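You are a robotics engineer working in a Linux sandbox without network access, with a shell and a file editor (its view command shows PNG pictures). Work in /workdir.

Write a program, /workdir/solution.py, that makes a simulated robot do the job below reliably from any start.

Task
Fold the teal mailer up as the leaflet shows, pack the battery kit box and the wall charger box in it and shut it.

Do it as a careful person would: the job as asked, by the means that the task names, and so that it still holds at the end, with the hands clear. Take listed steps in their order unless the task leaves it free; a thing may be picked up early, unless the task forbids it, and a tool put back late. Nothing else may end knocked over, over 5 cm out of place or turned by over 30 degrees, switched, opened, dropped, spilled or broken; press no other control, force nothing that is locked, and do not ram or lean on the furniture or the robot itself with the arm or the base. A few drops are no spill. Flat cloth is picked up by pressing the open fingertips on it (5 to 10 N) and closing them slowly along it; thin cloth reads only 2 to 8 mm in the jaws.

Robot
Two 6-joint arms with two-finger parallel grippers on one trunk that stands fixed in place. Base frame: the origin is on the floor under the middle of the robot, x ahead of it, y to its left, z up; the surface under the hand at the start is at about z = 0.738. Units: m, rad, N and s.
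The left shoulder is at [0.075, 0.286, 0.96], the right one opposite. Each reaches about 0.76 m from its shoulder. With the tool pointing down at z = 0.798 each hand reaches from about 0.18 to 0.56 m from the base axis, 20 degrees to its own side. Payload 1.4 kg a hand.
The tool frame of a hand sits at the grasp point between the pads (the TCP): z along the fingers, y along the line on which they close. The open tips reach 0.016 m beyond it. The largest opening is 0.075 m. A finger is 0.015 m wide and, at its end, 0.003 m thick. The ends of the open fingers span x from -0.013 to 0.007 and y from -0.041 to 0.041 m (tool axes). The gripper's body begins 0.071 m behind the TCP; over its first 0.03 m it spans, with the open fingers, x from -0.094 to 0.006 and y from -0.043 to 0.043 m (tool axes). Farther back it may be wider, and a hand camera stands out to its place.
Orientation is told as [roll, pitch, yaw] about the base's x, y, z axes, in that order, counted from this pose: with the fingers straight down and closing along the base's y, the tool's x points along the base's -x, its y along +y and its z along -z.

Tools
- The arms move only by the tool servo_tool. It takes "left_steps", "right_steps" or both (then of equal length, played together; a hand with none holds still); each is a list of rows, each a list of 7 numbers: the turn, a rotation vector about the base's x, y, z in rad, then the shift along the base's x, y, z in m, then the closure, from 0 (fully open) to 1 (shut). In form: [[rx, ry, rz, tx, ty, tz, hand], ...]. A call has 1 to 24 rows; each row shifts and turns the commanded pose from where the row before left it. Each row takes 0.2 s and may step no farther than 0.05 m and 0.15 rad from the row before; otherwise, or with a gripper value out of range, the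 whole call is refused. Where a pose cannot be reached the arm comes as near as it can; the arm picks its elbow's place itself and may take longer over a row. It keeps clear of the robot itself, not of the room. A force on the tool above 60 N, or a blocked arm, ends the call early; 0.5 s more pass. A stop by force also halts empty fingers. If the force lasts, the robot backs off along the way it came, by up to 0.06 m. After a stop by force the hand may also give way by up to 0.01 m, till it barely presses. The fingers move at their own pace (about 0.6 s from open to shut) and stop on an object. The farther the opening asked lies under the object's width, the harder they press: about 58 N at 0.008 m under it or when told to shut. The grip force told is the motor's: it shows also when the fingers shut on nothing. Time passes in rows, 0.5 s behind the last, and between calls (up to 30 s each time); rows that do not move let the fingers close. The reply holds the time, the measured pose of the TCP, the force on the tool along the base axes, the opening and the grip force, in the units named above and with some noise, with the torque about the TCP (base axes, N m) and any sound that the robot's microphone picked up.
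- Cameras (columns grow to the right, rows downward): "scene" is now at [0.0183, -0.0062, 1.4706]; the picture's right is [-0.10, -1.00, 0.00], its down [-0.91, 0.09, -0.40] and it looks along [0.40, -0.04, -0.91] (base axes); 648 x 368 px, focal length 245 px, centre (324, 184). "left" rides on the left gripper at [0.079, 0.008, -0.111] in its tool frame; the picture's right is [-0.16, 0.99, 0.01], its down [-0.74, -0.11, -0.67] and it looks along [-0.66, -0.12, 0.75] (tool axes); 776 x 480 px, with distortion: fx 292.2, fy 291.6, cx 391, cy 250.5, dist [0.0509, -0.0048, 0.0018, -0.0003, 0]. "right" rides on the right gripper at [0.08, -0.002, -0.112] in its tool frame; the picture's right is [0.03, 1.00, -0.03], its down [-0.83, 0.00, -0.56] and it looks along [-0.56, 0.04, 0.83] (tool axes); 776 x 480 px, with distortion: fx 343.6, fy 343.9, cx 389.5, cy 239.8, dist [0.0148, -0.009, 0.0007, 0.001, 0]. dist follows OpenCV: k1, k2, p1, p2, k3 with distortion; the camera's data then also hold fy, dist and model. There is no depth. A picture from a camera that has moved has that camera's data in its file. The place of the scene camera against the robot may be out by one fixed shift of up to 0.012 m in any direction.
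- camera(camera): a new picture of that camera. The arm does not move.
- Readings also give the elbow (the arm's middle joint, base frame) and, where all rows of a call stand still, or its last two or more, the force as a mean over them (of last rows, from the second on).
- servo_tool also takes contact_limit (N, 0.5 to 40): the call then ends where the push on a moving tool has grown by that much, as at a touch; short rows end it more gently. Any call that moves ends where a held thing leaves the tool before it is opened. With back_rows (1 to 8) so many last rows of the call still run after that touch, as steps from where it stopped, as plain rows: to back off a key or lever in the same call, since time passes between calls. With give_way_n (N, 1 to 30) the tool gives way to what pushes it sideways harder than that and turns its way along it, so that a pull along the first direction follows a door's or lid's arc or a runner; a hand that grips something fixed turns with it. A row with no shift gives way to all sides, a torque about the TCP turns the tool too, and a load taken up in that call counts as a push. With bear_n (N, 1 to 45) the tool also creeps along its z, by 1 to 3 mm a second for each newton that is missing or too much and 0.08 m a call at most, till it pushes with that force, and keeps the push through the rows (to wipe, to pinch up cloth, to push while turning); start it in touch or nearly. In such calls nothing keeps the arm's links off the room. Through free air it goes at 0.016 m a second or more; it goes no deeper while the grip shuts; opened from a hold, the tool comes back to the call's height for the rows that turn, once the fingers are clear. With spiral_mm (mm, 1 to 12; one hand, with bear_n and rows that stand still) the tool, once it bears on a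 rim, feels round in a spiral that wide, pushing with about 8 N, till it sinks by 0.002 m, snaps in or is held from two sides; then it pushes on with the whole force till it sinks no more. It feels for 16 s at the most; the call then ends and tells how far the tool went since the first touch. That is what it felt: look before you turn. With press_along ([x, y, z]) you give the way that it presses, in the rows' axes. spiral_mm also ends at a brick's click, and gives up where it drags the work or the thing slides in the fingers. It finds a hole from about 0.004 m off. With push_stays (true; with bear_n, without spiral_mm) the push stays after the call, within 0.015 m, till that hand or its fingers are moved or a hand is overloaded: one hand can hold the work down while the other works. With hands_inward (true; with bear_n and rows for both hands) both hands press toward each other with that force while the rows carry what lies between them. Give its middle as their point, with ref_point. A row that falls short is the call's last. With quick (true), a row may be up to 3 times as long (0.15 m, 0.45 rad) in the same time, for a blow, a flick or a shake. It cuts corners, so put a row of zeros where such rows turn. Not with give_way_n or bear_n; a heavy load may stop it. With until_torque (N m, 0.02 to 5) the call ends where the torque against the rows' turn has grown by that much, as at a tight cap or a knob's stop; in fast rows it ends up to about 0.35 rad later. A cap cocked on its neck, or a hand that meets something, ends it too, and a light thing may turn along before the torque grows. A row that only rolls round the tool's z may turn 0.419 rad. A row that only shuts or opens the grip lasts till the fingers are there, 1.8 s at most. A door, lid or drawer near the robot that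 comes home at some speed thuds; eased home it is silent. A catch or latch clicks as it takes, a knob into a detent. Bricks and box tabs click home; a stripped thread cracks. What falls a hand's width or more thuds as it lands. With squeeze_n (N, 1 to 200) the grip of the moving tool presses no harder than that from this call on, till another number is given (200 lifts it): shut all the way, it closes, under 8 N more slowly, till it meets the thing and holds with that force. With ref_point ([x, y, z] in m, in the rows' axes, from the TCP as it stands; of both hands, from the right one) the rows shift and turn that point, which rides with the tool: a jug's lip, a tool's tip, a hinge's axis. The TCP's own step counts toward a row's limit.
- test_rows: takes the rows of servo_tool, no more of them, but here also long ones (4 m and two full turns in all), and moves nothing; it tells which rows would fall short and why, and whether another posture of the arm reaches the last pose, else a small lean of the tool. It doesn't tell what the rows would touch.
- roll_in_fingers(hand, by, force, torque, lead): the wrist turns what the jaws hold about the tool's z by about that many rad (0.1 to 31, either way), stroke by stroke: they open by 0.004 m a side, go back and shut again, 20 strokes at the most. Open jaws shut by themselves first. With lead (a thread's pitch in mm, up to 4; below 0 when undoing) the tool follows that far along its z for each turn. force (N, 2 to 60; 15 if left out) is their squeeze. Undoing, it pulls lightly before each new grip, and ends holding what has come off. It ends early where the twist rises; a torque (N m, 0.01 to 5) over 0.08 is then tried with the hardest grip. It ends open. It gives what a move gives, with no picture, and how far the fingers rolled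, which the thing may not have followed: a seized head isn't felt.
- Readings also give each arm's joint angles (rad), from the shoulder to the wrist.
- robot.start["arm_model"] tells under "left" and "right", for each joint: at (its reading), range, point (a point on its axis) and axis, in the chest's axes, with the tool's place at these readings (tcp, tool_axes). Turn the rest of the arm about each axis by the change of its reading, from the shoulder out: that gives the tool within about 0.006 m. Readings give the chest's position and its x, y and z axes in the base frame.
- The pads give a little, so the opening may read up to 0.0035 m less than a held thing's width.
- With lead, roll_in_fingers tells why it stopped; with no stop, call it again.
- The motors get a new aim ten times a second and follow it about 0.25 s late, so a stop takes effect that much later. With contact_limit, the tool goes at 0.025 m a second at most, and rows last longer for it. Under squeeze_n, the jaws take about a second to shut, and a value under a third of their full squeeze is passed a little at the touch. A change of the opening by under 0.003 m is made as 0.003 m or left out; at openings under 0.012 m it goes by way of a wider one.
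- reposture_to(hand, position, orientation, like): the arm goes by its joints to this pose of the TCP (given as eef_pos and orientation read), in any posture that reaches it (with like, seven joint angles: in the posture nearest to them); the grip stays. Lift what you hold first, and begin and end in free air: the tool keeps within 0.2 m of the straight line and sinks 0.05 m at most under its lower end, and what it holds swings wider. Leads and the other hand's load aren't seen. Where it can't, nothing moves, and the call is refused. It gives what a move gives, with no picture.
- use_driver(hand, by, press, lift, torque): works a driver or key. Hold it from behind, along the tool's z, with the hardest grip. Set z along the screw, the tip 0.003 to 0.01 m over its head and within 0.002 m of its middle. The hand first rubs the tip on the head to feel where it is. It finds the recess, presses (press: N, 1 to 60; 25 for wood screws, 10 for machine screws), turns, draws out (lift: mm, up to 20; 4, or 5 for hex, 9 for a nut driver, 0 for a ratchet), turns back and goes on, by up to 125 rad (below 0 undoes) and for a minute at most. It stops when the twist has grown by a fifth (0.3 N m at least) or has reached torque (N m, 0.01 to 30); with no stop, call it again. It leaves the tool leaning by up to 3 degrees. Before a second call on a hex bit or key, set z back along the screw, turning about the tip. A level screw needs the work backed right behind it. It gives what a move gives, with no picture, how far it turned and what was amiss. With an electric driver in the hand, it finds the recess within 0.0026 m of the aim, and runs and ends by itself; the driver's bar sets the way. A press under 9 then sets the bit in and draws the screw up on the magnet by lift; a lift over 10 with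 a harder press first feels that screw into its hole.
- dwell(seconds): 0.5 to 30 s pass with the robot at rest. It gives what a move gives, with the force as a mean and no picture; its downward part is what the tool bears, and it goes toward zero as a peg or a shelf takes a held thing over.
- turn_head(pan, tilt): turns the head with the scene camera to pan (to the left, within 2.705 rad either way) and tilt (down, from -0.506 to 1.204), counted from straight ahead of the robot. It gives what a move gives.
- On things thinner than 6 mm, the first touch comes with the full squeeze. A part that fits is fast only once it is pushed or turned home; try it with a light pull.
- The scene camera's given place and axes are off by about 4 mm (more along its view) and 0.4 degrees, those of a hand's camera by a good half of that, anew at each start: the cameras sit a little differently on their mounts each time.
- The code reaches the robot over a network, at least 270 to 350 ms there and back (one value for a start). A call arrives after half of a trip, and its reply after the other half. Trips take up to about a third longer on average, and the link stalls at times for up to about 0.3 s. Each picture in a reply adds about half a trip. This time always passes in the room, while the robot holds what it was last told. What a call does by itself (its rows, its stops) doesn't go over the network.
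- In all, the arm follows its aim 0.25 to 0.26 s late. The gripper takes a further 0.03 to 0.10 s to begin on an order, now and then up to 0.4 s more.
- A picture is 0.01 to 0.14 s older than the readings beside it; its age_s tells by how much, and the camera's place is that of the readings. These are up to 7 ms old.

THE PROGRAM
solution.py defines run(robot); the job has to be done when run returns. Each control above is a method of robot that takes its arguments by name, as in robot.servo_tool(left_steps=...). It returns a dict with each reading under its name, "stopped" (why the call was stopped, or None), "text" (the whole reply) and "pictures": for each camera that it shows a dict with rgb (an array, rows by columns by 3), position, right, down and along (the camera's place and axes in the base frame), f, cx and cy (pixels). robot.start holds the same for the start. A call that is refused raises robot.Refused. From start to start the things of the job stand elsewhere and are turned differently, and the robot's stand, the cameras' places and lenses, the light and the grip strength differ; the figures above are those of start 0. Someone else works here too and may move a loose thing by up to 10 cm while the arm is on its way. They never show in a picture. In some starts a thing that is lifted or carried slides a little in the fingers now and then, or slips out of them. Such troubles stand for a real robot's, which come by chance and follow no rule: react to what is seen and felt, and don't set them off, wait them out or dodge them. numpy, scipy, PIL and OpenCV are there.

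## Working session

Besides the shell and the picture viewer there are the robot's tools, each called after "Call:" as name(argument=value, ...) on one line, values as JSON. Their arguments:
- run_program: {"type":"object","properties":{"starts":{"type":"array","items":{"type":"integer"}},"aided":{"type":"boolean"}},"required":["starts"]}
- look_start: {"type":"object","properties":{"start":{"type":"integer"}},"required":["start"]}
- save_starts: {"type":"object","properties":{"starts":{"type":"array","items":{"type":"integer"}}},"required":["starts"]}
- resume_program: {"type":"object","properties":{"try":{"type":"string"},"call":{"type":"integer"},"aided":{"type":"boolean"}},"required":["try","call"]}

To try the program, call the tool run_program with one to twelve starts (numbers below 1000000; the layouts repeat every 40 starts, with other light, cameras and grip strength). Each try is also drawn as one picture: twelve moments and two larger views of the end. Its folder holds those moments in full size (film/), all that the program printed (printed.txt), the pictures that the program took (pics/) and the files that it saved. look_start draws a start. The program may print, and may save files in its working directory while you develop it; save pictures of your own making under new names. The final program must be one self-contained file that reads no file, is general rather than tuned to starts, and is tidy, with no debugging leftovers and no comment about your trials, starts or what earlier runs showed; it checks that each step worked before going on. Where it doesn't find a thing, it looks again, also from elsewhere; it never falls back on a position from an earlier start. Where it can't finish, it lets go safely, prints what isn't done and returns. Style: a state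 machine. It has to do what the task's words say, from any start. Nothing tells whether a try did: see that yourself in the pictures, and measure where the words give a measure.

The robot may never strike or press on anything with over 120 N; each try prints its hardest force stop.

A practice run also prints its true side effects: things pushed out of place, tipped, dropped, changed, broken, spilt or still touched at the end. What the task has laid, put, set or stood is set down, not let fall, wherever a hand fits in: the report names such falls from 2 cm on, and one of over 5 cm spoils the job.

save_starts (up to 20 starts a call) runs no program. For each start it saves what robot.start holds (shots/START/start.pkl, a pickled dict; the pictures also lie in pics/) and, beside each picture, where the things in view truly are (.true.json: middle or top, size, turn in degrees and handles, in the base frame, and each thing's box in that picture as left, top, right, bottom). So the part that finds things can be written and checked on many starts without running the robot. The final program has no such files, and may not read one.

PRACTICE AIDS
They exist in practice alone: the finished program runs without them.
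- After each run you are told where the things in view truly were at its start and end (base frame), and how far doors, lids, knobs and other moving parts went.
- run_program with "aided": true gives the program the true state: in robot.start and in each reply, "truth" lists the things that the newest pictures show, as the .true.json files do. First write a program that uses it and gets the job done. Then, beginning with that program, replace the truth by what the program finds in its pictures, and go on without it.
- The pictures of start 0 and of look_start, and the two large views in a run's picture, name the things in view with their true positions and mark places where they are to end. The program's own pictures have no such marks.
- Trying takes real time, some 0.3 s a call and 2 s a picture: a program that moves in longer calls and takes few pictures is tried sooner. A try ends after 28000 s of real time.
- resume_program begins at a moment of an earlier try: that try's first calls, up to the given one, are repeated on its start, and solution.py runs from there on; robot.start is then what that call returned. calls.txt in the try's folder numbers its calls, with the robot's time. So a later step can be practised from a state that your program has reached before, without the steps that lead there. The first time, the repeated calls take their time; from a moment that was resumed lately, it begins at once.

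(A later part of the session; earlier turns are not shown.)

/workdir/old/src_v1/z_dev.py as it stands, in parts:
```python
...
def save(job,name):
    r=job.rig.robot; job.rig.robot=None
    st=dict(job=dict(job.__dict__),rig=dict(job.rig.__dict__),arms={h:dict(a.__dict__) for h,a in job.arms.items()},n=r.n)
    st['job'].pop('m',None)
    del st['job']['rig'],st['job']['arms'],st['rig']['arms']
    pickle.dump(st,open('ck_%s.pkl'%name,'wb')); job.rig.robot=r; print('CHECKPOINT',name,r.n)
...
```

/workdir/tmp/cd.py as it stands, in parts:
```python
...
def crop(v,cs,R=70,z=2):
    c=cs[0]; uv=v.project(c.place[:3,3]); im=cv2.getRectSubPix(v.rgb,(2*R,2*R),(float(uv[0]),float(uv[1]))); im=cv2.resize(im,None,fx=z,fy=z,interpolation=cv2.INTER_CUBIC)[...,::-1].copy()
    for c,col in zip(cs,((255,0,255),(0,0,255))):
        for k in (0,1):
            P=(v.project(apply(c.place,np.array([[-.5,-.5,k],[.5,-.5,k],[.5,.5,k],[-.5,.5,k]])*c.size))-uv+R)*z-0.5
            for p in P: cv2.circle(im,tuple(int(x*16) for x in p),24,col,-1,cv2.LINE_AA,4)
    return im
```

View /workdir/tmp/a.png

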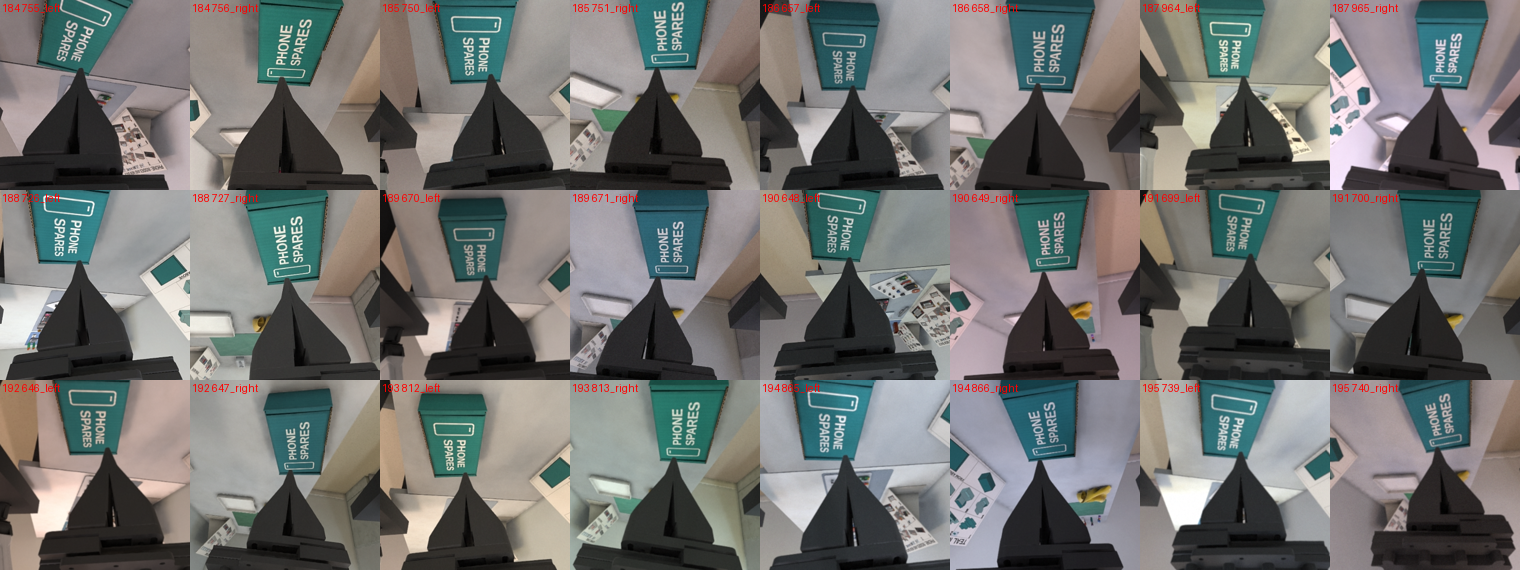

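```bash
cd /workdir && cat > tmp/inside.py <<'E'
import glob,json,cv2,numpy as np
from PIL import Image, ImageDraw
ds=sorted(glob.glob('runs/%s_*'%RUN)); key=lambda f:int(f.split('/')[-1].split('_')[0])
o=Image.new('RGB',(3*520,((len(ds)+2)//3)*200))
for i,d in enumerate(ds):
    fs=sorted(glob.glob(d+'/pics/*.png'),key=key); nm=lambda f:f.split('_')[-1][:-4]
    seeks=[b for a,b in zip(fs,fs[1:]) if nm(a)=='scene' and nm(b)!='scene' and key(b)==key(a)+1]
    im=Image.open(seeks[-1]).crop((128,0,648,400)).resize((260,200)); ImageDraw.Draw(im).text((2,2),d[-3:],fill='red')
    o.paste(im,((i%3)*520,(i//3)*200))
    f=[f for f in fs if nm(f)=='scene'][-1]; a=cv2.imread(f).astype(int)
    m=((a[...,1]-a[...,2]>30)&(a[...,0]-a[...,2]>25)&(a[...,0]-a[...,1]<22)).astype(np.uint8); m[:150]=0; m[:,:200]=0; m[:,390:]=0
    m=cv2.morphologyEx(m,cv2.MORPH_CLOSE,np.ones((5,5))); n,l,s,c=cv2.connectedComponentsWithStats(m); x,y=c[1+s[1:,4].argmax()]
    o.paste(Image.open(f).crop((x-52,y-40,x+52,y+40)).resize((260,200),Image.LANCZOS),((i%3)*520+260,(i//3)*200))
o.save('tmp/a.png')
E
(echo "RUN=204"; cat tmp/inside.py) | python3 -
```

```text
(no output)
```

View /workdir/tmp/a.png

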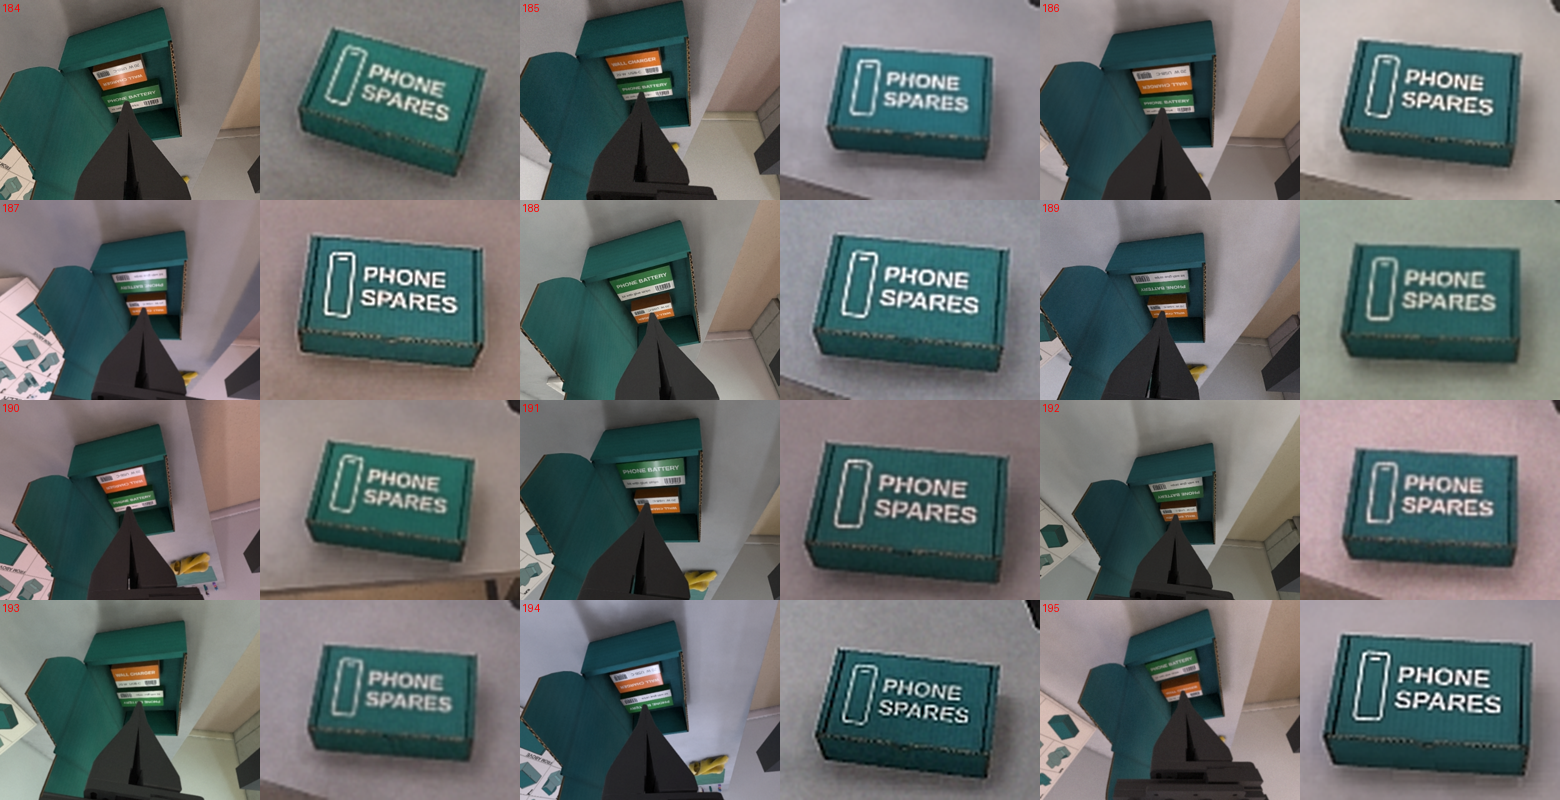

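```bash
cd /workdir && cmp solution.py final_v2.py && head -24 solution.py && grep -nE "print\(|open\(|pickle|truth|TODO|debug|trial|imwrite|start [0-9]" solution.py; grep -nE "^\s*#" solution.py | grep -v -- "-----" | cut -c1-150
```

```text
"""Fold the teal mailer, pack the battery kit box and the wall charger box in it, and shut it.

The mailer is modelled as hinged panels and fitted to the pictures after every step. The class Job at the end is
the state machine: it picks the next fold from what was seen, and the planner fits that fold to the room there is.
"""
import heapq
import re
from collections import Counter
from contextlib import contextmanager, suppress
from dataclasses import dataclass, replace
from functools import partial
from itertools import product

import cv2
import numpy as np
from scipy.linalg import block_diag
from scipy.ndimage import median_filter
from scipy.optimize import least_squares
from scipy.spatial.distance import cdist
from scipy.spatial.transform import Rotation

HANDS = ("left", "right")
SIDE = {"left": 1, "right": -1}
OTHER = {"left": "right", "right": "left"}
2055:def footprint(carton, margin=0.0):
2062:                              + [hull(apply(carton.place, footprint(carton))) for carton in cartons], 0))
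2067:    return np.maximum(-sample(distance, on_grid(laid_out(footprint(carton, margin), spots))).min(1), 0)
2788:            print(f"Not done: {why}, so the mailer is not folded, packed and shut.")
2791:            print(f"In state {self.state}: {why}")
112:# An arm's errors: joint zeros, base pose, sag under load, link lengths, play, camera mount.
196:        # The lag of each joint is linear in (1, load, way, way * |load|).
355:        # The errors of an arm that is stretched out tell little about those of the bent arm.
769:            # The fingers answer about a row sooner than the arm.
979:        # How far each point moves across the outline with the mailer's pose and creases, and with the camera's pose.
1416:# Each is told for the right hand, in the mailer's axes, in mm, degrees and N, and is mirrored for the left.
1881:    # Only friction holds the lid down, and it may spring up meanwhile.
2009:        # The front edge needs room for the hand and gives no hold where it is flush with the table's rim.
2010:        # Nothing may swing up under the robot's deck.
2017:        # Either hand has to reach all of the inside.
2544:# Fits and searches that come up empty raise the latter two.
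2654:            # A lid that stays down may lie under the leaflet's edge.
```

Call:
run_program(starts=[196,197,198,199,200,201,210,214,217,218,219,223])

```text
start 196: the program ran to its end; ended at 1518 s after 669 calls; force stops 0; side effects: none; picture: runs/205_start196/film.png
truly, at the start (base frame, m): teal mailer middle [0.379, 0.034, 0.74], turned -98.0 degrees; battery kit box middle [0.299, -0.258, 0.748], turned -162.0 degrees; teal mailer inside top [0.383, 0.034, 0.742], turned -98.0 degrees; wall charger box middle [0.557, -0.25, 0.751], turned -41.0 degrees; yellow cloth middle [0.456, 0.472, 0.757], its own corners [[0.54, 0.473, 0.745], [0.481, 0.419, 0.741], [0.368, 0.463, 0.739], [0.433, 0.589, 0.741]], 29% lying open; camera module middle [0.343, -0.502, 0.756], turned -93.0 degrees; camera module middle [0.341, -0.549, 0.756], turned -93.0 degrees; lens ring middle [0.338, -0.608, 0.754], turned -93.0 degrees; earpiece middle [0.395, -0.504, 0.756], turned -93.0 degrees; vibration motor middle [0.393, -0.554, 0.756], turned -93.0 degrees; teal mailer left inner wall middle [0.411, 0.25, 0.74], turned to 0.0 degrees (shut 90.0, open 0.0); lens ring middle [0.336, -0.656, 0.754], turned -93.0 degrees; parts carrier middle [0.403, -0.588, 0.747], turned -93.0 degrees; loudspeaker middle [0.388, -0.662, 0.756], turned -93.0 degrees; teal mailer left wall top middle [0.406, 0.213, 0.74], turned to 0.0 degrees (shut 90.0, open 0.0); logic board middle [0.465, -0.498, 0.755], turned -93.0 degrees
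truly, at the end (base frame, m): camera module middle [0.343, -0.502, 0.756], turned -93.0 degrees; camera module middle [0.341, -0.549, 0.756], turned -93.0 degrees; lens ring middle [0.338, -0.608, 0.754], turned -93.0 degrees; earpiece middle [0.395, -0.504, 0.756], turned -93.0 degrees; vibration motor middle [0.393, -0.554, 0.756], turned -93.0 degrees; sim reader middle [0.39, -0.609, 0.756], turned -93.0 degrees; lens ring middle [0.336, -0.656, 0.754], turned -93.0 degrees; parts carrier middle [0.403, -0.588, 0.747], turned -93.0 degrees; yellow cloth middle [0.455, 0.472, 0.757], its own corners [[0.54, 0.473, 0.744], [0.483, 0.417, 0.741], [0.368, 0.463, 0.739], [0.426, 0.591, 0.742]], 29% lying open; loudspeaker middle [0.388, -0.662, 0.756], turned -93.0 degrees; logic board middle [0.465, -0.498, 0.755], turned -93.0 degrees; charging port board middle [0.463, -0.546, 0.756], turned -93.0 degrees; phone battery pack middle [0.46, -0.606, 0.756], turned -93.0 degrees; charging coil middle [0.457, -0.68, 0.754], turned -93.0 degrees; teal mailer left wall top middle [0.416, 0.148, 0.809], turned to 87.6 degrees (shut 90.0, open 0.0); teal mailer left outer wall middle [0.416, 0.151, 0.775], turned to 89.6 degrees (shut 90.0, open 0.0)
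truly, parts that move: teal mailer left inner wall turns from 90 (shut) to 0 (open) degrees: 0 at the start, -0.1 to 123.4 on the way, 91.8 at the end; teal mailer left wall top turns from 90 (shut) to 0 (open) degrees: 0 at the start, -0.4 to 91.5 on the way, 87.6 at the end; teal mailer left outer wall turns from 90 (shut) to 0 (open) degrees: 0 at the start, -0.5 to 92.8 on the way, 89.6 at the end; teal mailer front wall turns from 90 (shut) to 0 (open) degrees: 0 at the start, 0 to 147.6 on the way, 89.3 at the end; teal mailer left front ear turns from 90 (shut) to 0 (open) degrees: -0 at the start, -24.2 to 157.5 on the way, 89.6 at the end; teal mailer back wall turns from 90 (shut) to 0 (open) degrees: -0 at the start, -0 to 97.9 on the way, 91 at the end; teal mailer left back ear turns from 90 (shut) to 0 (open) degrees: 0 at the start, -24.2 to 151.3 on the way, 89.6 at the end; teal mailer left lid wing turns from 90 (shut) to 0 (open) degrees: 0 at the start, 0 to 107.2 on the way, 89.1 at the end

start 197: the program ran to its end; ended at 1720 s after 727 calls; force stops 0; side effects: none; picture: runs/205_start197/film.png
truly, at the start (base frame, m): teal mailer middle [0.38, 0.199, 0.749], turned -46.0 degrees; battery kit box middle [0.652, 0.108, 0.756], turned -69.0 degrees; teal mailer inside top [0.383, 0.202, 0.75], turned -46.0 degrees; wall charger box middle [0.375, -0.105, 0.759], turned 154.0 degrees; teal mailer left outer wall middle [0.281, 0.302, 0.749], turned to 0.0 degrees (shut 90.0, open 0.0); teal mailer left wall top middle [0.255, 0.33, 0.749], turned to 0.0 degrees (shut 90.0, open 0.0); teal mailer left front ear middle [0.215, 0.228, 0.749], turned to -0.0 degrees (shut 90.0, open 0.0); teal mailer left inner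 wall middle [0.229, 0.357, 0.749], turned to 0.0 degrees (shut 90.0, open 0.0); teal mailer left back ear middle [0.359, 0.366, 0.749], turned to 0.0 degrees (shut 90.0, open 0.0); teal mailer front wall middle [0.308, 0.129, 0.749], turned to 0.0 degrees (shut 90.0, open 0.0); teal mailer back wall middle [0.453, 0.269, 0.749], turned to -0.0 degrees (shut 90.0, open 0.0); lens ring middle [0.563, -0.353, 0.763], turned -80.0 degrees; lens ring middle [0.572, -0.404, 0.763], turned -80.0 degrees; camera module middle [0.552, -0.29, 0.766], turned -80.0 degrees; camera module middle [0.542, -0.239, 0.766], turned -80.0 degrees; teal mailer left lid wing middle [0.441, 0.427, 0.749], turned to 0.0 degrees (shut 90.0, open 0.0)
truly, at the end (base frame, m): yellow cloth middle [0.289, 0.671, 0.765], its own corners [[0.366, 0.706, 0.753], [0.334, 0.632, 0.75], [0.212, 0.627, 0.748], [0.221, 0.769, 0.75]], 29% lying open; lens ring middle [0.572, -0.404, 0.763], turned -80.0 degrees; lens ring middle [0.563, -0.353, 0.763], turned -80.0 degrees; teal mailer left wall top middle [0.407, 0.169, 0.818], turned to 89.3 degrees (shut 90.0, open 0.0); teal mailer left outer wall middle [0.407, 0.173, 0.783], turned to 89.6 degrees (shut 90.0, open 0.0); camera module middle [0.552, -0.29, 0.766], turned -80.0 degrees; teal mailer left inner wall middle [0.407, 0.166, 0.784], turned to 91.1 degrees (shut 90.0, open 0.0); teal mailer left lid wing middle [0.407, 0.162, 0.789], turned to 88.1 degrees (shut 90.0, open 0.0); white tray middle [0.553, 0.71, 0.761], turned -127.0 degrees; loudspeaker middle [0.62, -0.4, 0.765], turned -80.0 degrees; sim reader middle [0.61, -0.343, 0.765], turned -80.0 degrees; camera module middle [0.542, -0.239, 0.766], turned -80.0 degrees
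truly, parts that move: teal mailer left outer wall turns from 90 (shut) to 0 (open) degrees: 0 at the start, -2.7 to 92.7 on the way, 89.6 at the end; teal mailer left wall top turns from 90 (shut) to 0 (open) degrees: 0 at the start, -0.4 to 93.5 on the way, 89.3 at the end; teal mailer left front ear turns from 90 (shut) to 0 (open) degrees: -0 at the start, -24.4 to 157.7 on the way, 89.6 at the end; teal mailer left inner wall turns from 90 (shut) to 0 (open) degrees: 0 at the start, 0 to 123.9 on the way, 91.1 at the end; teal mailer left back ear turns from 90 (shut) to 0 (open) degrees: 0 at the start, -17.1 to 148.9 on the way, 89.6 at the end; teal mailer front wall turns from 90 (shut) to 0 (open) degrees: 0 at the start, 0 to 147.4 on the way, 89.3 at the end; teal mailer back wall turns from 90 (shut) to 0 (open) degrees: -0 at the start, -0 to 144.8 on the way, 90.8 at the end; teal mailer left lid wing turns from 90 (shut) to 0 (open) degrees: 0 at the start, 0 to 93.5 on the way, 88.1 at the end
In state sides: the finger has slipped off the card

start 198: the program ran to its end; ended at 1674 s after 744 calls; force stops 0; side effects: none; picture: runs/205_start198/film.png
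truly, at the start (base frame, m): teal mailer middle [0.353, 0.156, 0.743], turned -83.0 degrees; battery kit box middle [0.324, -0.204, 0.751], turned -27.0 degrees; teal mailer inside top [0.357, 0.156, 0.744], turned -83.0 degrees; wall charger box middle [0.548, -0.177, 0.754], turned 137.0 degrees; lens ring middle [0.498, -0.462, 0.756], turned -81.0 degrees; lens ring middle [0.506, -0.51, 0.756], turned -81.0 degrees; teal mailer front wall middle [0.253, 0.143, 0.743], turned to 0.0 degrees (shut 90.0, open 0.0); camera module middle [0.488, -0.402, 0.759], turned -81.0 degrees; camera module middle [0.48, -0.354, 0.759], turned -81.0 degrees; teal mailer right front ear middle [0.271, 0.009, 0.743], turned to -0.0 degrees (shut 90.0, open 0.0); teal mailer right outer wall middle [0.371, 0.014, 0.743], turned to 0.0 degrees (shut 90.0, open 0.0); sim reader middle [0.55, -0.451, 0.758], turned -81.0 degrees; loudspeaker middle [0.559, -0.505, 0.758], turned -81.0 degrees; teal mailer back wall middle [0.453, 0.169, 0.743], turned to -0.0 degrees (shut 90.0, open 0.0); teal mailer left front ear middle [0.236, 0.277, 0.743], turned to -0.0 degrees (shut 90.0, open 0.0); vibration motor middle [0.541, -0.396, 0.758], turned -81.0 degrees
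truly, at the end (base frame, m): yellow cloth middle [0.26, 0.596, 0.76], its own corners [[0.339, 0.627, 0.748], [0.302, 0.555, 0.744], [0.181, 0.557, 0.742], [0.198, 0.698, 0.744]], 29% lying open; lens ring middle [0.498, -0.462, 0.756], turned -81.0 degrees; lens ring middle [0.506, -0.51, 0.756], turned -81.0 degrees; camera module middle [0.488, -0.402, 0.759], turned -81.0 degrees; camera module middle [0.48, -0.354, 0.759], turned -81.0 degrees; sim reader middle [0.55, -0.451, 0.758], turned -81.0 degrees; loudspeaker middle [0.559, -0.505, 0.758], turned -81.0 degrees; vibration motor middle [0.541, -0.396, 0.758], turned -81.0 degrees; earpiece middle [0.532, -0.346, 0.758], turned -81.0 degrees; white tray middle [0.534, 0.651, 0.754], turned -83.0 degrees; parts carrier middle [0.558, -0.428, 0.749], turned -81.0 degrees; teal mailer left wall top middle [0.454, 0.17, 0.812], turned to 89.0 degrees (shut 90.0, open 0.0); teal mailer left outer wall middle [0.455, 0.173, 0.778], turned to 89.6 degrees (shut 90.0, open 0.0); phone battery pack middle [0.619, -0.434, 0.758], turned -81.0 degrees; teal mailer left inner wall middle [0.453, 0.167, 0.778], turned to 91.4 degrees (shut 90.0, open 0.0); teal mailer left lid wing middle [0.452, 0.163, 0.784], turned to 88.1 degrees (shut 90.0, open 0.0)
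truly, parts that move: teal mailer front wall turns from 90 (shut) to 0 (open) degrees: 0 at the start, 0 to 145.5 on the way, 89.3 at the end; teal mailer right front ear turns from 90 (shut) to 0 (open) degrees: -0 at the start, -18.2 to 158.1 on the way, 89.6 at the end; teal mailer right outer wall turns from 90 (shut) to 0 (open) degrees: 0 at the start, -1.9 to 90.4 on the way, 89.6 at the end; teal mailer back wall turns from 90 (shut) to 0 (open) degrees: -0 at the start, -0 to 103.4 on the way, 91 at the end; teal mailer left front ear turns from 90 (shut) to 0 (open) degrees: -0 at the start, -18.2 to 157.7 on the way, 89.6 at the end; teal mailer left inner wall turns from 90 (shut) to 0 (open) degrees: 0 at the start, 0 to 123.5 on the way, 91.4 at the end; teal mailer left wall top turns from 90 (shut) to 0 (open) degrees: 0 at the start, -0.4 to 93.1 on the way, 89 at the end; teal mailer left outer wall turns from 90 (shut) to 0 (open) degrees: 0 at the start, -1.7 to 93.1 on the way, 89.6 at the end

start 199: the program ran to its end; ended at 1558 s after 714 calls; force stops 0; side effects: none; picture: runs/205_start199/film.png
truly, at the start (base frame, m): teal mailer middle [0.301, 0.168, 0.75], turned -88.0 degrees; battery kit box middle [0.573, -0.056, 0.757], turned -155.0 degrees; teal mailer inside top [0.305, 0.168, 0.751], turned -88.0 degrees; wall charger box middle [0.412, -0.136, 0.76], turned 76.0 degrees; teal mailer left outer wall middle [0.296, 0.311, 0.75], turned to 0.0 degrees (shut 90.0, open 0.0); teal mailer back wall middle [0.402, 0.171, 0.75], turned to -0.0 degrees (shut 90.0, open 0.0); teal mailer left back ear middle [0.396, 0.306, 0.75], turned to 0.0 degrees (shut 90.0, open 0.0); teal mailer left wall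 top middle [0.295, 0.349, 0.75], turned to 0.0 degrees (shut 90.0, open 0.0); teal mailer front wall middle [0.2, 0.165, 0.75], turned to 0.0 degrees (shut 90.0, open 0.0); teal mailer left front ear middle [0.197, 0.3, 0.75], turned to -0.0 degrees (shut 90.0, open 0.0); teal mailer left inner wall middle [0.294, 0.386, 0.75], turned to 0.0 degrees (shut 90.0, open 0.0); lens ring middle [0.479, -0.415, 0.763], turned -84.0 degrees; lens ring middle [0.473, -0.366, 0.763], turned -84.0 degrees; teal mailer lid middle [0.501, 0.175, 0.75], turned to -0.0 degrees (shut 90.0, open 0.0); teal mailer left lid wing middle [0.498, 0.298, 0.75], turned to 0.0 degrees (shut 90.0, open 0.0); teal mailer right outer wall middle [0.306, 0.025, 0.75], turned to 0.0 degrees (shut 90.0, open 0.0)
truly, at the end (base frame, m): yellow cloth middle [0.286, 0.686, 0.767], its own corners [[0.367, 0.712, 0.755], [0.327, 0.643, 0.751], [0.205, 0.651, 0.749], [0.23, 0.791, 0.751]], 29% lying open; lens ring middle [0.479, -0.415, 0.763], turned -84.0 degrees; lens ring middle [0.473, -0.366, 0.763], turned -84.0 degrees; camera module middle [0.466, -0.305, 0.765], turned -84.0 degrees; loudspeaker middle [0.534, -0.413, 0.765], turned -84.0 degrees; sim reader middle [0.528, -0.358, 0.764], turned -84.0 degrees; teal mailer left wall top middle [0.399, 0.185, 0.819], turned to 90.5 degrees (shut 90.0, open 0.0); camera module middle [0.461, -0.255, 0.765], turned -84.0 degrees; vibration motor middle [0.521, -0.3, 0.764], turned -84.0 degrees; teal mailer left outer wall middle [0.399, 0.188, 0.785], turned to 89.6 degrees (shut 90.0, open 0.0); parts carrier middle [0.538, -0.334, 0.756], turned -84.0 degrees; teal mailer left inner wall middle [0.4, 0.182, 0.785], turned to 89.8 degrees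 (shut 90.0, open 0.0); teal mailer left lid wing middle [0.4, 0.178, 0.79], turned to 88.1 degrees (shut 90.0, open 0.0); phone frame middle [0.454, -0.78, 0.761], turned -77.0 degrees; charging coil middle [0.61, -0.42, 0.762], turned -84.0 degrees; earpiece middle [0.515, -0.249, 0.764], turned -84.0 degrees
truly, parts that move: teal mailer left outer wall turns from 90 (shut) to 0 (open) degrees: 0 at the start, -2.7 to 92.1 on the way, 89.6 at the end; teal mailer back wall turns from 90 (shut) to 0 (open) degrees: -0 at the start, -0 to 147.6 on the way, 91.1 at the end; teal mailer left back ear turns from 90 (shut) to 0 (open) degrees: 0 at the start, -25.1 to 154.1 on the way, 89.6 at the end; teal mailer left wall top turns from 90 (shut) to 0 (open) degrees: 0 at the start, -0.5 to 94.1 on the way, 90.5 at the end; teal mailer front wall turns from 90 (shut) to 0 (open) degrees: 0 at the start, 0 to 147.2 on the way, 89.3 at the end; teal mailer left front ear turns from 90 (shut) to 0 (open) degrees: -0 at the start, -25 to 157.7 on the way, 89.6 at the end; teal mailer left inner wall turns from 90 (shut) to 0 (open) degrees: 0 at the start, 0 to 123.4 on the way, 89.8 at the end; teal mailer lid turns from 90 (shut) to 0 (open) degrees: -0 at the start, -5.4 to 91 on the way, 90.9 at the end

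start 200: the program ran to its end; ended at 1746 s after 779 calls; force stops 0; side effects: none; picture: runs/205_start200/film.png
truly, at the start (base frame, m): teal mailer middle [0.318, 0.116, 0.74], turned -122.0 degrees; battery kit box middle [0.339, -0.149, 0.747], turned 95.0 degrees; teal mailer inside top [0.321, 0.114, 0.741], turned -122.0 degrees; wall charger box middle [0.273, -0.269, 0.751], turned -31.0 degrees; teal mailer right lid wing middle [0.423, -0.095, 0.74], turned to 0.0 degrees (shut 90.0, open 0.0); teal mailer right back ear middle [0.331, -0.051, 0.74], turned to 0.0 degrees (shut 90.0, open 0.0); camera module middle [0.337, -0.369, 0.755], turned -97.0 degrees; earpiece middle [0.387, -0.375, 0.755], turned -97.0 degrees; teal mailer right inner wall middle [0.202, -0.069, 0.74], turned to 0.0 degrees (shut 90.0, open 0.0); teal mailer right wall top middle [0.222, -0.037, 0.74], turned to 0.0 degrees (shut 90.0, open 0.0); teal mailer front wall middle [0.233, 0.169, 0.74], turned to 0.0 degrees (shut 90.0, open 0.0); logic board middle [0.455, -0.372, 0.754], turned -97.0 degrees; teal mailer right outer wall middle [0.242, -0.005, 0.74], turned to 0.0 degrees (shut 90.0, open 0.0); teal mailer back wall middle [0.404, 0.062, 0.74], turned to -0.0 degrees (shut 90.0, open 0.0); teal mailer left outer wall middle [0.394, 0.237, 0.74], turned to 0.0 degrees (shut 90.0, open 0.0); camera module middle [0.332, -0.419, 0.755], turned -97.0 degrees
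truly, at the end (base frame, m): lens ring middle [0.319, -0.531, 0.753], turned -97.0 degrees; lens ring middle [0.325, -0.481, 0.753], turned -97.0 degrees; yellow cloth middle [0.345, 0.57, 0.757], its own corners [[0.429, 0.584, 0.745], [0.378, 0.521, 0.741], [0.26, 0.549, 0.739], [0.305, 0.683, 0.741]], 29% lying open; camera module middle [0.332, -0.419, 0.755], turned -97.0 degrees; loudspeaker middle [0.368, -0.541, 0.755], turned -97.0 degrees; sim reader middle [0.374, -0.485, 0.754], turned -97.0 degrees; vibration motor middle [0.381, -0.427, 0.755], turned -97.0 degrees; camera module middle [0.337, -0.369, 0.755], turned -97.0 degrees; parts carrier middle [0.388, -0.463, 0.746], turned -97.0 degrees; earpiece middle [0.387, -0.375, 0.755], turned -97.0 degrees; phone battery pack middle [0.442, -0.486, 0.755], turned -97.0 degrees; charging coil middle [0.433, -0.564, 0.753], turned -97.0 degrees; charging port board middle [0.449, -0.423, 0.755], turned -97.0 degrees; logic board middle [0.455, -0.372, 0.754], turned -97.0 degrees; teal mailer left wall top middle [0.41, 0.165, 0.809], turned to 86.0 degrees (shut 90.0, open 0.0); teal mailer left outer wall middle [0.41, 0.169, 0.775], turned to 89.7 degrees (shut 90.0, open 0.0)
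truly, parts that move: teal mailer right lid wing turns from 90 (shut) to 0 (open) degrees: 0 at the start, 0 to 94.7 on the way, 89.1 at the end; teal mailer right back ear turns from 90 (shut) to 0 (open) degrees: 0 at the start, -25.7 to 150.5 on the way, 89.6 at the end; teal mailer right inner wall turns from 90 (shut) to 0 (open) degrees: 0 at the start, 0 to 131.6 on the way, 87.8 at the end; teal mailer right wall top turns from 90 (shut) to 0 (open) degrees: 0 at the start, -0.4 to 94.9 on the way, 91.6 at the end; teal mailer front wall turns from 90 (shut) to 0 (open) degrees: 0 at the start, 0 to 149 on the way, 89.3 at the end; teal mailer right outer wall turns from 90 (shut) to 0 (open) degrees: 0 at the start, -1.2 to 90.5 on the way, 89.6 at the end; teal mailer back wall turns from 90 (shut) to 0 (open) degrees: -0 at the start, -0 to 147.7 on the way, 91 at the end; teal mailer left outer wall turns from 90 (shut) to 0 (open) degrees: 0 at the start, -1.5 to 93.3 on the way, 89.7 at the end
In state clear: stopped in row 3 (right hand): the held thing left the tool; the commanded pose is now the measured one
In state sides: the finger has slipped off the card

start 201: the program ran to its end; ended at 1523 s after 672 calls; force stops 0; side effects: none; picture: runs/205_start201/film.png
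truly, at the start (base frame, m): teal mailer middle [0.413, 0.207, 0.74], turned -132.0 degrees; battery kit box middle [0.57, -0.133, 0.747], turned -131.0 degrees; teal mailer inside top [0.416, 0.204, 0.741], turned -132.0 degrees; wall charger box middle [0.423, -0.131, 0.752], turned 73.0 degrees; lens ring middle [0.449, -0.444, 0.753], turned -104.0 degrees; lens ring middle [0.461, -0.397, 0.753], turned -104.0 degrees; camera module middle [0.475, -0.339, 0.755], turned -104.0 degrees; yellow cloth middle [0.339, 0.658, 0.756], its own corners [[0.42, 0.681, 0.744], [0.377, 0.614, 0.741], [0.256, 0.627, 0.739], [0.287, 0.766, 0.741]], 29% lying open; loudspeaker middle [0.502, -0.461, 0.755], turned -104.0 degrees; sim reader middle [0.515, -0.408, 0.755], turned -104.0 degrees; camera module middle [0.486, -0.292, 0.755], turned -104.0 degrees; vibration motor middle [0.528, -0.354, 0.755], turned -104.0 degrees; teal mailer left front ear middle [0.429, 0.374, 0.74], turned to -0.0 degrees (shut 90.0, open 0.0); parts carrier middle [0.533, -0.39, 0.746], turned -104.0 degrees; teal mailer front wall middle [0.338, 0.274, 0.74], turned to 0.0 degrees (shut 90.0, open 0.0); earpiece middle [0.54, -0.305, 0.755], turned -104.0 degrees
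truly, at the end (base frame, m): yellow cloth middle [0.339, 0.658, 0.756], its own corners [[0.42, 0.681, 0.744], [0.377, 0.614, 0.741], [0.256, 0.627, 0.739], [0.287, 0.766, 0.741]], 29% lying open; lens ring middle [0.449, -0.444, 0.753], turned -104.0 degrees; lens ring middle [0.461, -0.397, 0.753], turned -104.0 degrees; loudspeaker middle [0.502, -0.461, 0.755], turned -104.0 degrees; camera module middle [0.475, -0.339, 0.755], turned -104.0 degrees; sim reader middle [0.515, -0.408, 0.755], turned -104.0 degrees; vibration motor middle [0.528, -0.354, 0.755], turned -104.0 degrees; parts carrier middle [0.533, -0.39, 0.746], turned -104.0 degrees; camera module middle [0.486, -0.292, 0.755], turned -104.0 degrees; charging coil middle [0.572, -0.493, 0.753], turned -104.0 degrees; teal mailer left wall top middle [0.406, 0.175, 0.809], turned to 76.6 degrees (shut 90.0, open 0.0); phone battery pack middle [0.589, -0.42, 0.755], turned -104.0 degrees; teal mailer left outer wall middle [0.406, 0.179, 0.774], turned to 89.7 degrees (shut 90.0, open 0.0); earpiece middle [0.54, -0.305, 0.755], turned -104.0 degrees; teal mailer left inner wall middle [0.406, 0.172, 0.776], turned to 102.6 degrees (shut 90.0, open 0.0); teal mailer left lid wing middle [0.406, 0.168, 0.78], turned to 89.2 degrees (shut 90.0, open 0.0)
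truly, parts that move: teal mailer left front ear turns from 90 (shut) to 0 (open) degrees: -0 at the start, -22.9 to 157.2 on the way, 89.6 at the end; teal mailer front wall turns from 90 (shut) to 0 (open) degrees: 0 at the start, 0 to 147.1 on the way, 89.3 at the end; teal mailer back wall turns from 90 (shut) to 0 (open) degrees: -0 at the start, -0 to 103.1 on the way, 91.1 at the end; teal mailer right outer wall turns from 90 (shut) to 0 (open) degrees: 0 at the start, -1.8 to 90.4 on the way, 89.6 at the end; teal mailer right front ear turns from 90 (shut) to 0 (open) degrees: -0 at the start, -22.9 to 158 on the way, 89.6 at the end; teal mailer left outer wall turns from 90 (shut) to 0 (open) degrees: 0 at the start, -2.7 to 92.9 on the way, 89.7 at the end; teal mailer right wall top turns from 90 (shut) to 0 (open) degrees: 0 at the start, -0.4 to 98.9 on the way, 93.4 at the end; teal mailer right back ear turns from 90 (shut) to 0 (open) degrees: 0 at the start, -15.3 to 147.2 on the way, 89.6 at the end

start 210: the program ran to its end; ended at 1702 s after 767 calls; force stops 0; side effects: none; picture: runs/205_start210/film.png
truly, at the start (base frame, m): teal mailer middle [0.311, 0.294, 0.744], turned -72.0 degrees; battery kit box middle [0.57, 0.053, 0.751], turned -151.0 degrees; teal mailer inside top [0.315, 0.295, 0.745], turned -72.0 degrees; wall charger box middle [0.454, 0.027, 0.756], turned -100.0 degrees; teal mailer left outer wall middle [0.267, 0.43, 0.744], turned to 0.0 degrees (shut 90.0, open 0.0); teal mailer left wall top middle [0.255, 0.466, 0.744], turned to 0.0 degrees (shut 90.0, open 0.0); teal mailer left back ear middle [0.364, 0.453, 0.744], turned to 0.0 degrees (shut 90.0, open 0.0); teal mailer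 left front ear middle [0.174, 0.391, 0.744], turned to -0.0 degrees (shut 90.0, open 0.0); teal mailer back wall middle [0.407, 0.325, 0.744], turned to -0.0 degrees (shut 90.0, open 0.0); teal mailer left inner wall middle [0.243, 0.501, 0.744], turned to 0.0 degrees (shut 90.0, open 0.0); teal mailer front wall middle [0.216, 0.262, 0.744], turned to 0.0 degrees (shut 90.0, open 0.0); teal mailer left lid wing middle [0.464, 0.474, 0.744], turned to 0.0 degrees (shut 90.0, open 0.0); teal mailer lid middle [0.502, 0.357, 0.744], turned to -0.0 degrees (shut 90.0, open 0.0); teal mailer right outer wall middle [0.356, 0.158, 0.744], turned to 0.0 degrees (shut 90.0, open 0.0); teal mailer right back ear middle [0.448, 0.197, 0.744], turned to 0.0 degrees (shut 90.0, open 0.0); teal mailer right front ear middle [0.259, 0.134, 0.744], turned to -0.0 degrees (shut 90.0, open 0.0)
truly, at the end (base frame, m): yellow cloth middle [0.231, 0.806, 0.761], its own corners [[0.306, 0.846, 0.748], [0.279, 0.77, 0.745], [0.158, 0.757, 0.743], [0.157, 0.899, 0.745]], 29% lying open; teal mailer left wall top middle [0.454, 0.187, 0.813], turned to 88.1 degrees (shut 90.0, open 0.0); teal mailer left outer wall middle [0.454, 0.19, 0.778], turned to 89.6 degrees (shut 90.0, open 0.0); teal mailer left inner wall middle [0.454, 0.183, 0.779], turned to 91.4 degrees (shut 90.0, open 0.0); teal mailer left lid wing middle [0.454, 0.179, 0.784], turned to 89.0 degrees (shut 90.0, open 0.0)
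truly, parts that move: teal mailer left outer wall turns from 90 (shut) to 0 (open) degrees: 0 at the start, -3 to 91.3 on the way, 89.6 at the end; teal mailer left wall top turns from 90 (shut) to 0 (open) degrees: 0 at the start, -0.5 to 91.7 on the way, 88.1 at the end; teal mailer left back ear turns from 90 (shut) to 0 (open) degrees: 0 at the start, -27.7 to 156.8 on the way, 89.6 at the end; teal mailer left front ear turns from 90 (shut) to 0 (open) degrees: -0 at the start, -24.9 to 157.5 on the way, 89.6 at the end; teal mailer back wall turns from 90 (shut) to 0 (open) degrees: -0 at the start, -0 to 147.8 on the way, 91.1 at the end; teal mailer left inner wall turns from 90 (shut) to 0 (open) degrees: 0 at the start, 0 to 130.5 on the way, 91.4 at the end; teal mailer front wall turns from 90 (shut) to 0 (open) degrees: 0 at the start, 0 to 147.3 on the way, 89.3 at the end; teal mailer left lid wing turns from 90 (shut) to 0 (open) degrees: 0 at the start, 0 to 94.2 on the way, 89 at the end
In state walls: an arm finds no free way
In state pack: stopped in row 14 (right hand): the held thing left the tool; the commanded pose is now the measured one

start 214: the program ran to its end; ended at 1701 s after 762 calls; force stops 0; side effects: none; picture: runs/205_start214/film.png
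truly, at the start (base frame, m): teal mailer middle [0.315, 0.16, 0.743], turned -67.0 degrees; battery kit box middle [0.337, -0.135, 0.751], turned 115.0 degrees; teal mailer inside top [0.319, 0.161, 0.745], turned -67.0 degrees; wall charger box middle [0.604, -0.099, 0.755], turned -117.0 degrees; teal mailer front wall middle [0.222, 0.121, 0.743], turned to 0.0 degrees (shut 90.0, open 0.0); teal mailer back wall middle [0.408, 0.199, 0.743], turned to -0.0 degrees (shut 90.0, open 0.0); teal mailer left outer wall middle [0.26, 0.292, 0.743], turned to 0.0 degrees (shut 90.0, open 0.0); teal mailer left front ear middle [0.171, 0.246, 0.743], turned to -0.0 degrees (shut 90.0, open 0.0); lens ring middle [0.425, -0.419, 0.758], turned -84.0 degrees; lens ring middle [0.42, -0.367, 0.758], turned -84.0 degrees; teal mailer right outer wall middle [0.371, 0.028, 0.743], turned to 0.0 degrees (shut 90.0, open 0.0); teal mailer left wall top middle [0.245, 0.327, 0.743], turned to 0.0 degrees (shut 90.0, open 0.0); teal mailer left back ear middle [0.355, 0.323, 0.743], turned to 0.0 degrees (shut 90.0, open 0.0); teal mailer right front ear middle [0.276, -0.003, 0.743], turned to -0.0 degrees (shut 90.0, open 0.0); camera module middle [0.414, -0.303, 0.76], turned -84.0 degrees; teal mailer right back ear middle [0.459, 0.074, 0.743], turned to 0.0 degrees (shut 90.0, open 0.0)
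truly, at the end (base frame, m): yellow cloth middle [0.242, 0.679, 0.76], its own corners [[0.322, 0.709, 0.748], [0.284, 0.638, 0.744], [0.163, 0.642, 0.743], [0.182, 0.782, 0.745]], 29% lying open; lens ring middle [0.425, -0.419, 0.758], turned -84.0 degrees; lens ring middle [0.42, -0.367, 0.758], turned -84.0 degrees; loudspeaker middle [0.478, -0.418, 0.76], turned -84.0 degrees; camera module middle [0.414, -0.303, 0.76], turned -84.0 degrees; sim reader middle [0.473, -0.36, 0.76], turned -84.0 degrees; vibration motor middle [0.467, -0.3, 0.76], turned -84.0 degrees; parts carrier middle [0.482, -0.335, 0.75], turned -84.0 degrees; camera module middle [0.409, -0.251, 0.76], turned -84.0 degrees; charging coil middle [0.55, -0.427, 0.758], turned -84.0 degrees; teal mailer left wall top middle [0.389, 0.174, 0.812], turned to 90.7 degrees (shut 90.0, open 0.0); phone battery pack middle [0.543, -0.347, 0.76], turned -84.0 degrees; earpiece middle [0.461, -0.246, 0.76], turned -84.0 degrees; teal mailer left outer wall middle [0.389, 0.177, 0.778], turned to 89.6 degrees (shut 90.0, open 0.0); teal mailer left lid wing middle [0.389, 0.167, 0.785], turned to 88.1 degrees (shut 90.0, open 0.0); teal mailer left inner wall middle [0.389, 0.171, 0.778], turned to 89.7 degrees (shut 90.0, open 0.0)
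truly, parts that move: teal mailer front wall turns from 90 (shut) to 0 (open) degrees: 0 at the start, 0 to 144.6 on the way, 89.3 at the end; teal mailer back wall turns from 90 (shut) to 0 (open) degrees: -0 at the start, -0 to 144 on the way, 91.1 at the end; teal mailer left outer wall turns from 90 (shut) to 0 (open) degrees: 0 at the start, -3.4 to 91.2 on the way, 89.6 at the end; teal mailer left front ear turns from 90 (shut) to 0 (open) degrees: -0 at the start, -15.8 to 158 on the way, 89.6 at the end; teal mailer right outer wall turns from 90 (shut) to 0 (open) degrees: 0 at the start, -0.3 to 90.4 on the way, 89.6 at the end; teal mailer left wall top turns from 90 (shut) to 0 (open) degrees: 0 at the start, -0.4 to 93.4 on the way, 90.7 at the end; teal mailer left back ear turns from 90 (shut) to 0 (open) degrees: 0 at the start, -13.1 to 153 on the way, 89.6 at the end; teal mailer right front ear turns from 90 (shut) to 0 (open) degrees: -0 at the start, -15.8 to 157.8 on the way, 89.6 at the end
In state pack: the wall charger box has been moved

start 217: the program ran to its end; ended at 1630 s after 706 calls; force stops 0; side effects: none; picture: runs/205_start217/film.png
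truly, at the start (base frame, m): teal mailer middle [0.352, 0.317, 0.738], turned -96.0 degrees; battery kit box middle [0.419, -0.043, 0.747], turned -137.0 degrees; teal mailer inside top [0.356, 0.316, 0.74], turned -96.0 degrees; wall charger box middle [0.599, 0.084, 0.75], turned 45.0 degrees; teal mailer front wall middle [0.252, 0.328, 0.738], turned to 0.0 degrees (shut 90.0, open 0.0); teal mailer left front ear middle [0.268, 0.462, 0.738], turned to -0.0 degrees (shut 90.0, open 0.0); teal mailer left outer wall middle [0.368, 0.459, 0.738], turned to 0.0 degrees (shut 90.0, open 0.0); teal mailer left wall top middle [0.372, 0.496, 0.738], turned to 0.0 degrees (shut 90.0, open 0.0); teal mailer left inner wall middle [0.377, 0.533, 0.738], turned to 0.0 degrees (shut 90.0, open 0.0); teal mailer back wall middle [0.453, 0.305, 0.738], turned to -0.0 degrees (shut 90.0, open 0.0); teal mailer left back ear middle [0.466, 0.44, 0.738], turned to 0.0 degrees (shut 90.0, open 0.0); teal mailer right front ear middle [0.238, 0.194, 0.738], turned to -0.0 degrees (shut 90.0, open 0.0); teal mailer right outer wall middle [0.336, 0.175, 0.738], turned to 0.0 degrees (shut 90.0, open 0.0); lens ring middle [0.561, -0.289, 0.753], turned -77.0 degrees; teal mailer right wall top middle [0.332, 0.137, 0.738], turned to 0.0 degrees (shut 90.0, open 0.0); lens ring middle [0.551, -0.246, 0.753], turned -77.0 degrees
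truly, at the end (base frame, m): yellow cloth middle [0.244, 0.758, 0.755], its own corners [[0.319, 0.795, 0.743], [0.29, 0.721, 0.739], [0.169, 0.711, 0.738], [0.172, 0.853, 0.74]], 29% lying open; teal mailer left wall top middle [0.404, 0.173, 0.808], turned to 88.8 degrees (shut 90.0, open 0.0); teal mailer left outer wall middle [0.404, 0.177, 0.773], turned to 89.6 degrees (shut 90.0, open 0.0); teal mailer left inner wall middle [0.404, 0.17, 0.774], turned to 91.5 degrees (shut 90.0, open 0.0); teal mailer left lid wing middle [0.405, 0.166, 0.779], turned to 88.1 degrees (shut 90.0, open 0.0); lens ring middle [0.561, -0.289, 0.753], turned -77.0 degrees; lens ring middle [0.551, -0.246, 0.753], turned -77.0 degrees
truly, parts that move: teal mailer front wall turns from 90 (shut) to 0 (open) degrees: 0 at the start, 0 to 145.1 on the way, 89.3 at the end; teal mailer left front ear turns from 90 (shut) to 0 (open) degrees: -0 at the start, -17.4 to 157.6 on the way, 89.6 at the end; teal mailer left outer wall turns from 90 (shut) to 0 (open) degrees: 0 at the start, -5.3 to 93 on the way, 89.6 at the end; teal mailer left wall top turns from 90 (shut) to 0 (open) degrees: 0 at the start, -0.4 to 94.5 on the way, 88.8 at the end; teal mailer left inner wall turns from 90 (shut) to 0 (open) degrees: 0 at the start, 0 to 122.8 on the way, 91.5 at the end; teal mailer back wall turns from 90 (shut) to 0 (open) degrees: -0 at the start, -0 to 104.6 on the way, 91.1 at the end; teal mailer left back ear turns from 90 (shut) to 0 (open) degrees: 0 at the start, -11.3 to 151.8 on the way, 89.6 at the end; teal mailer right front ear turns from 90 (shut) to 0 (open) degrees: -0 at the start, -17.4 to 158.3 on the way, 89.6 at the end

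start 218: the program ran to its end; ended at 1107 s after 536 calls; force stops 0; side effects: none; picture: runs/205_start218/film.png
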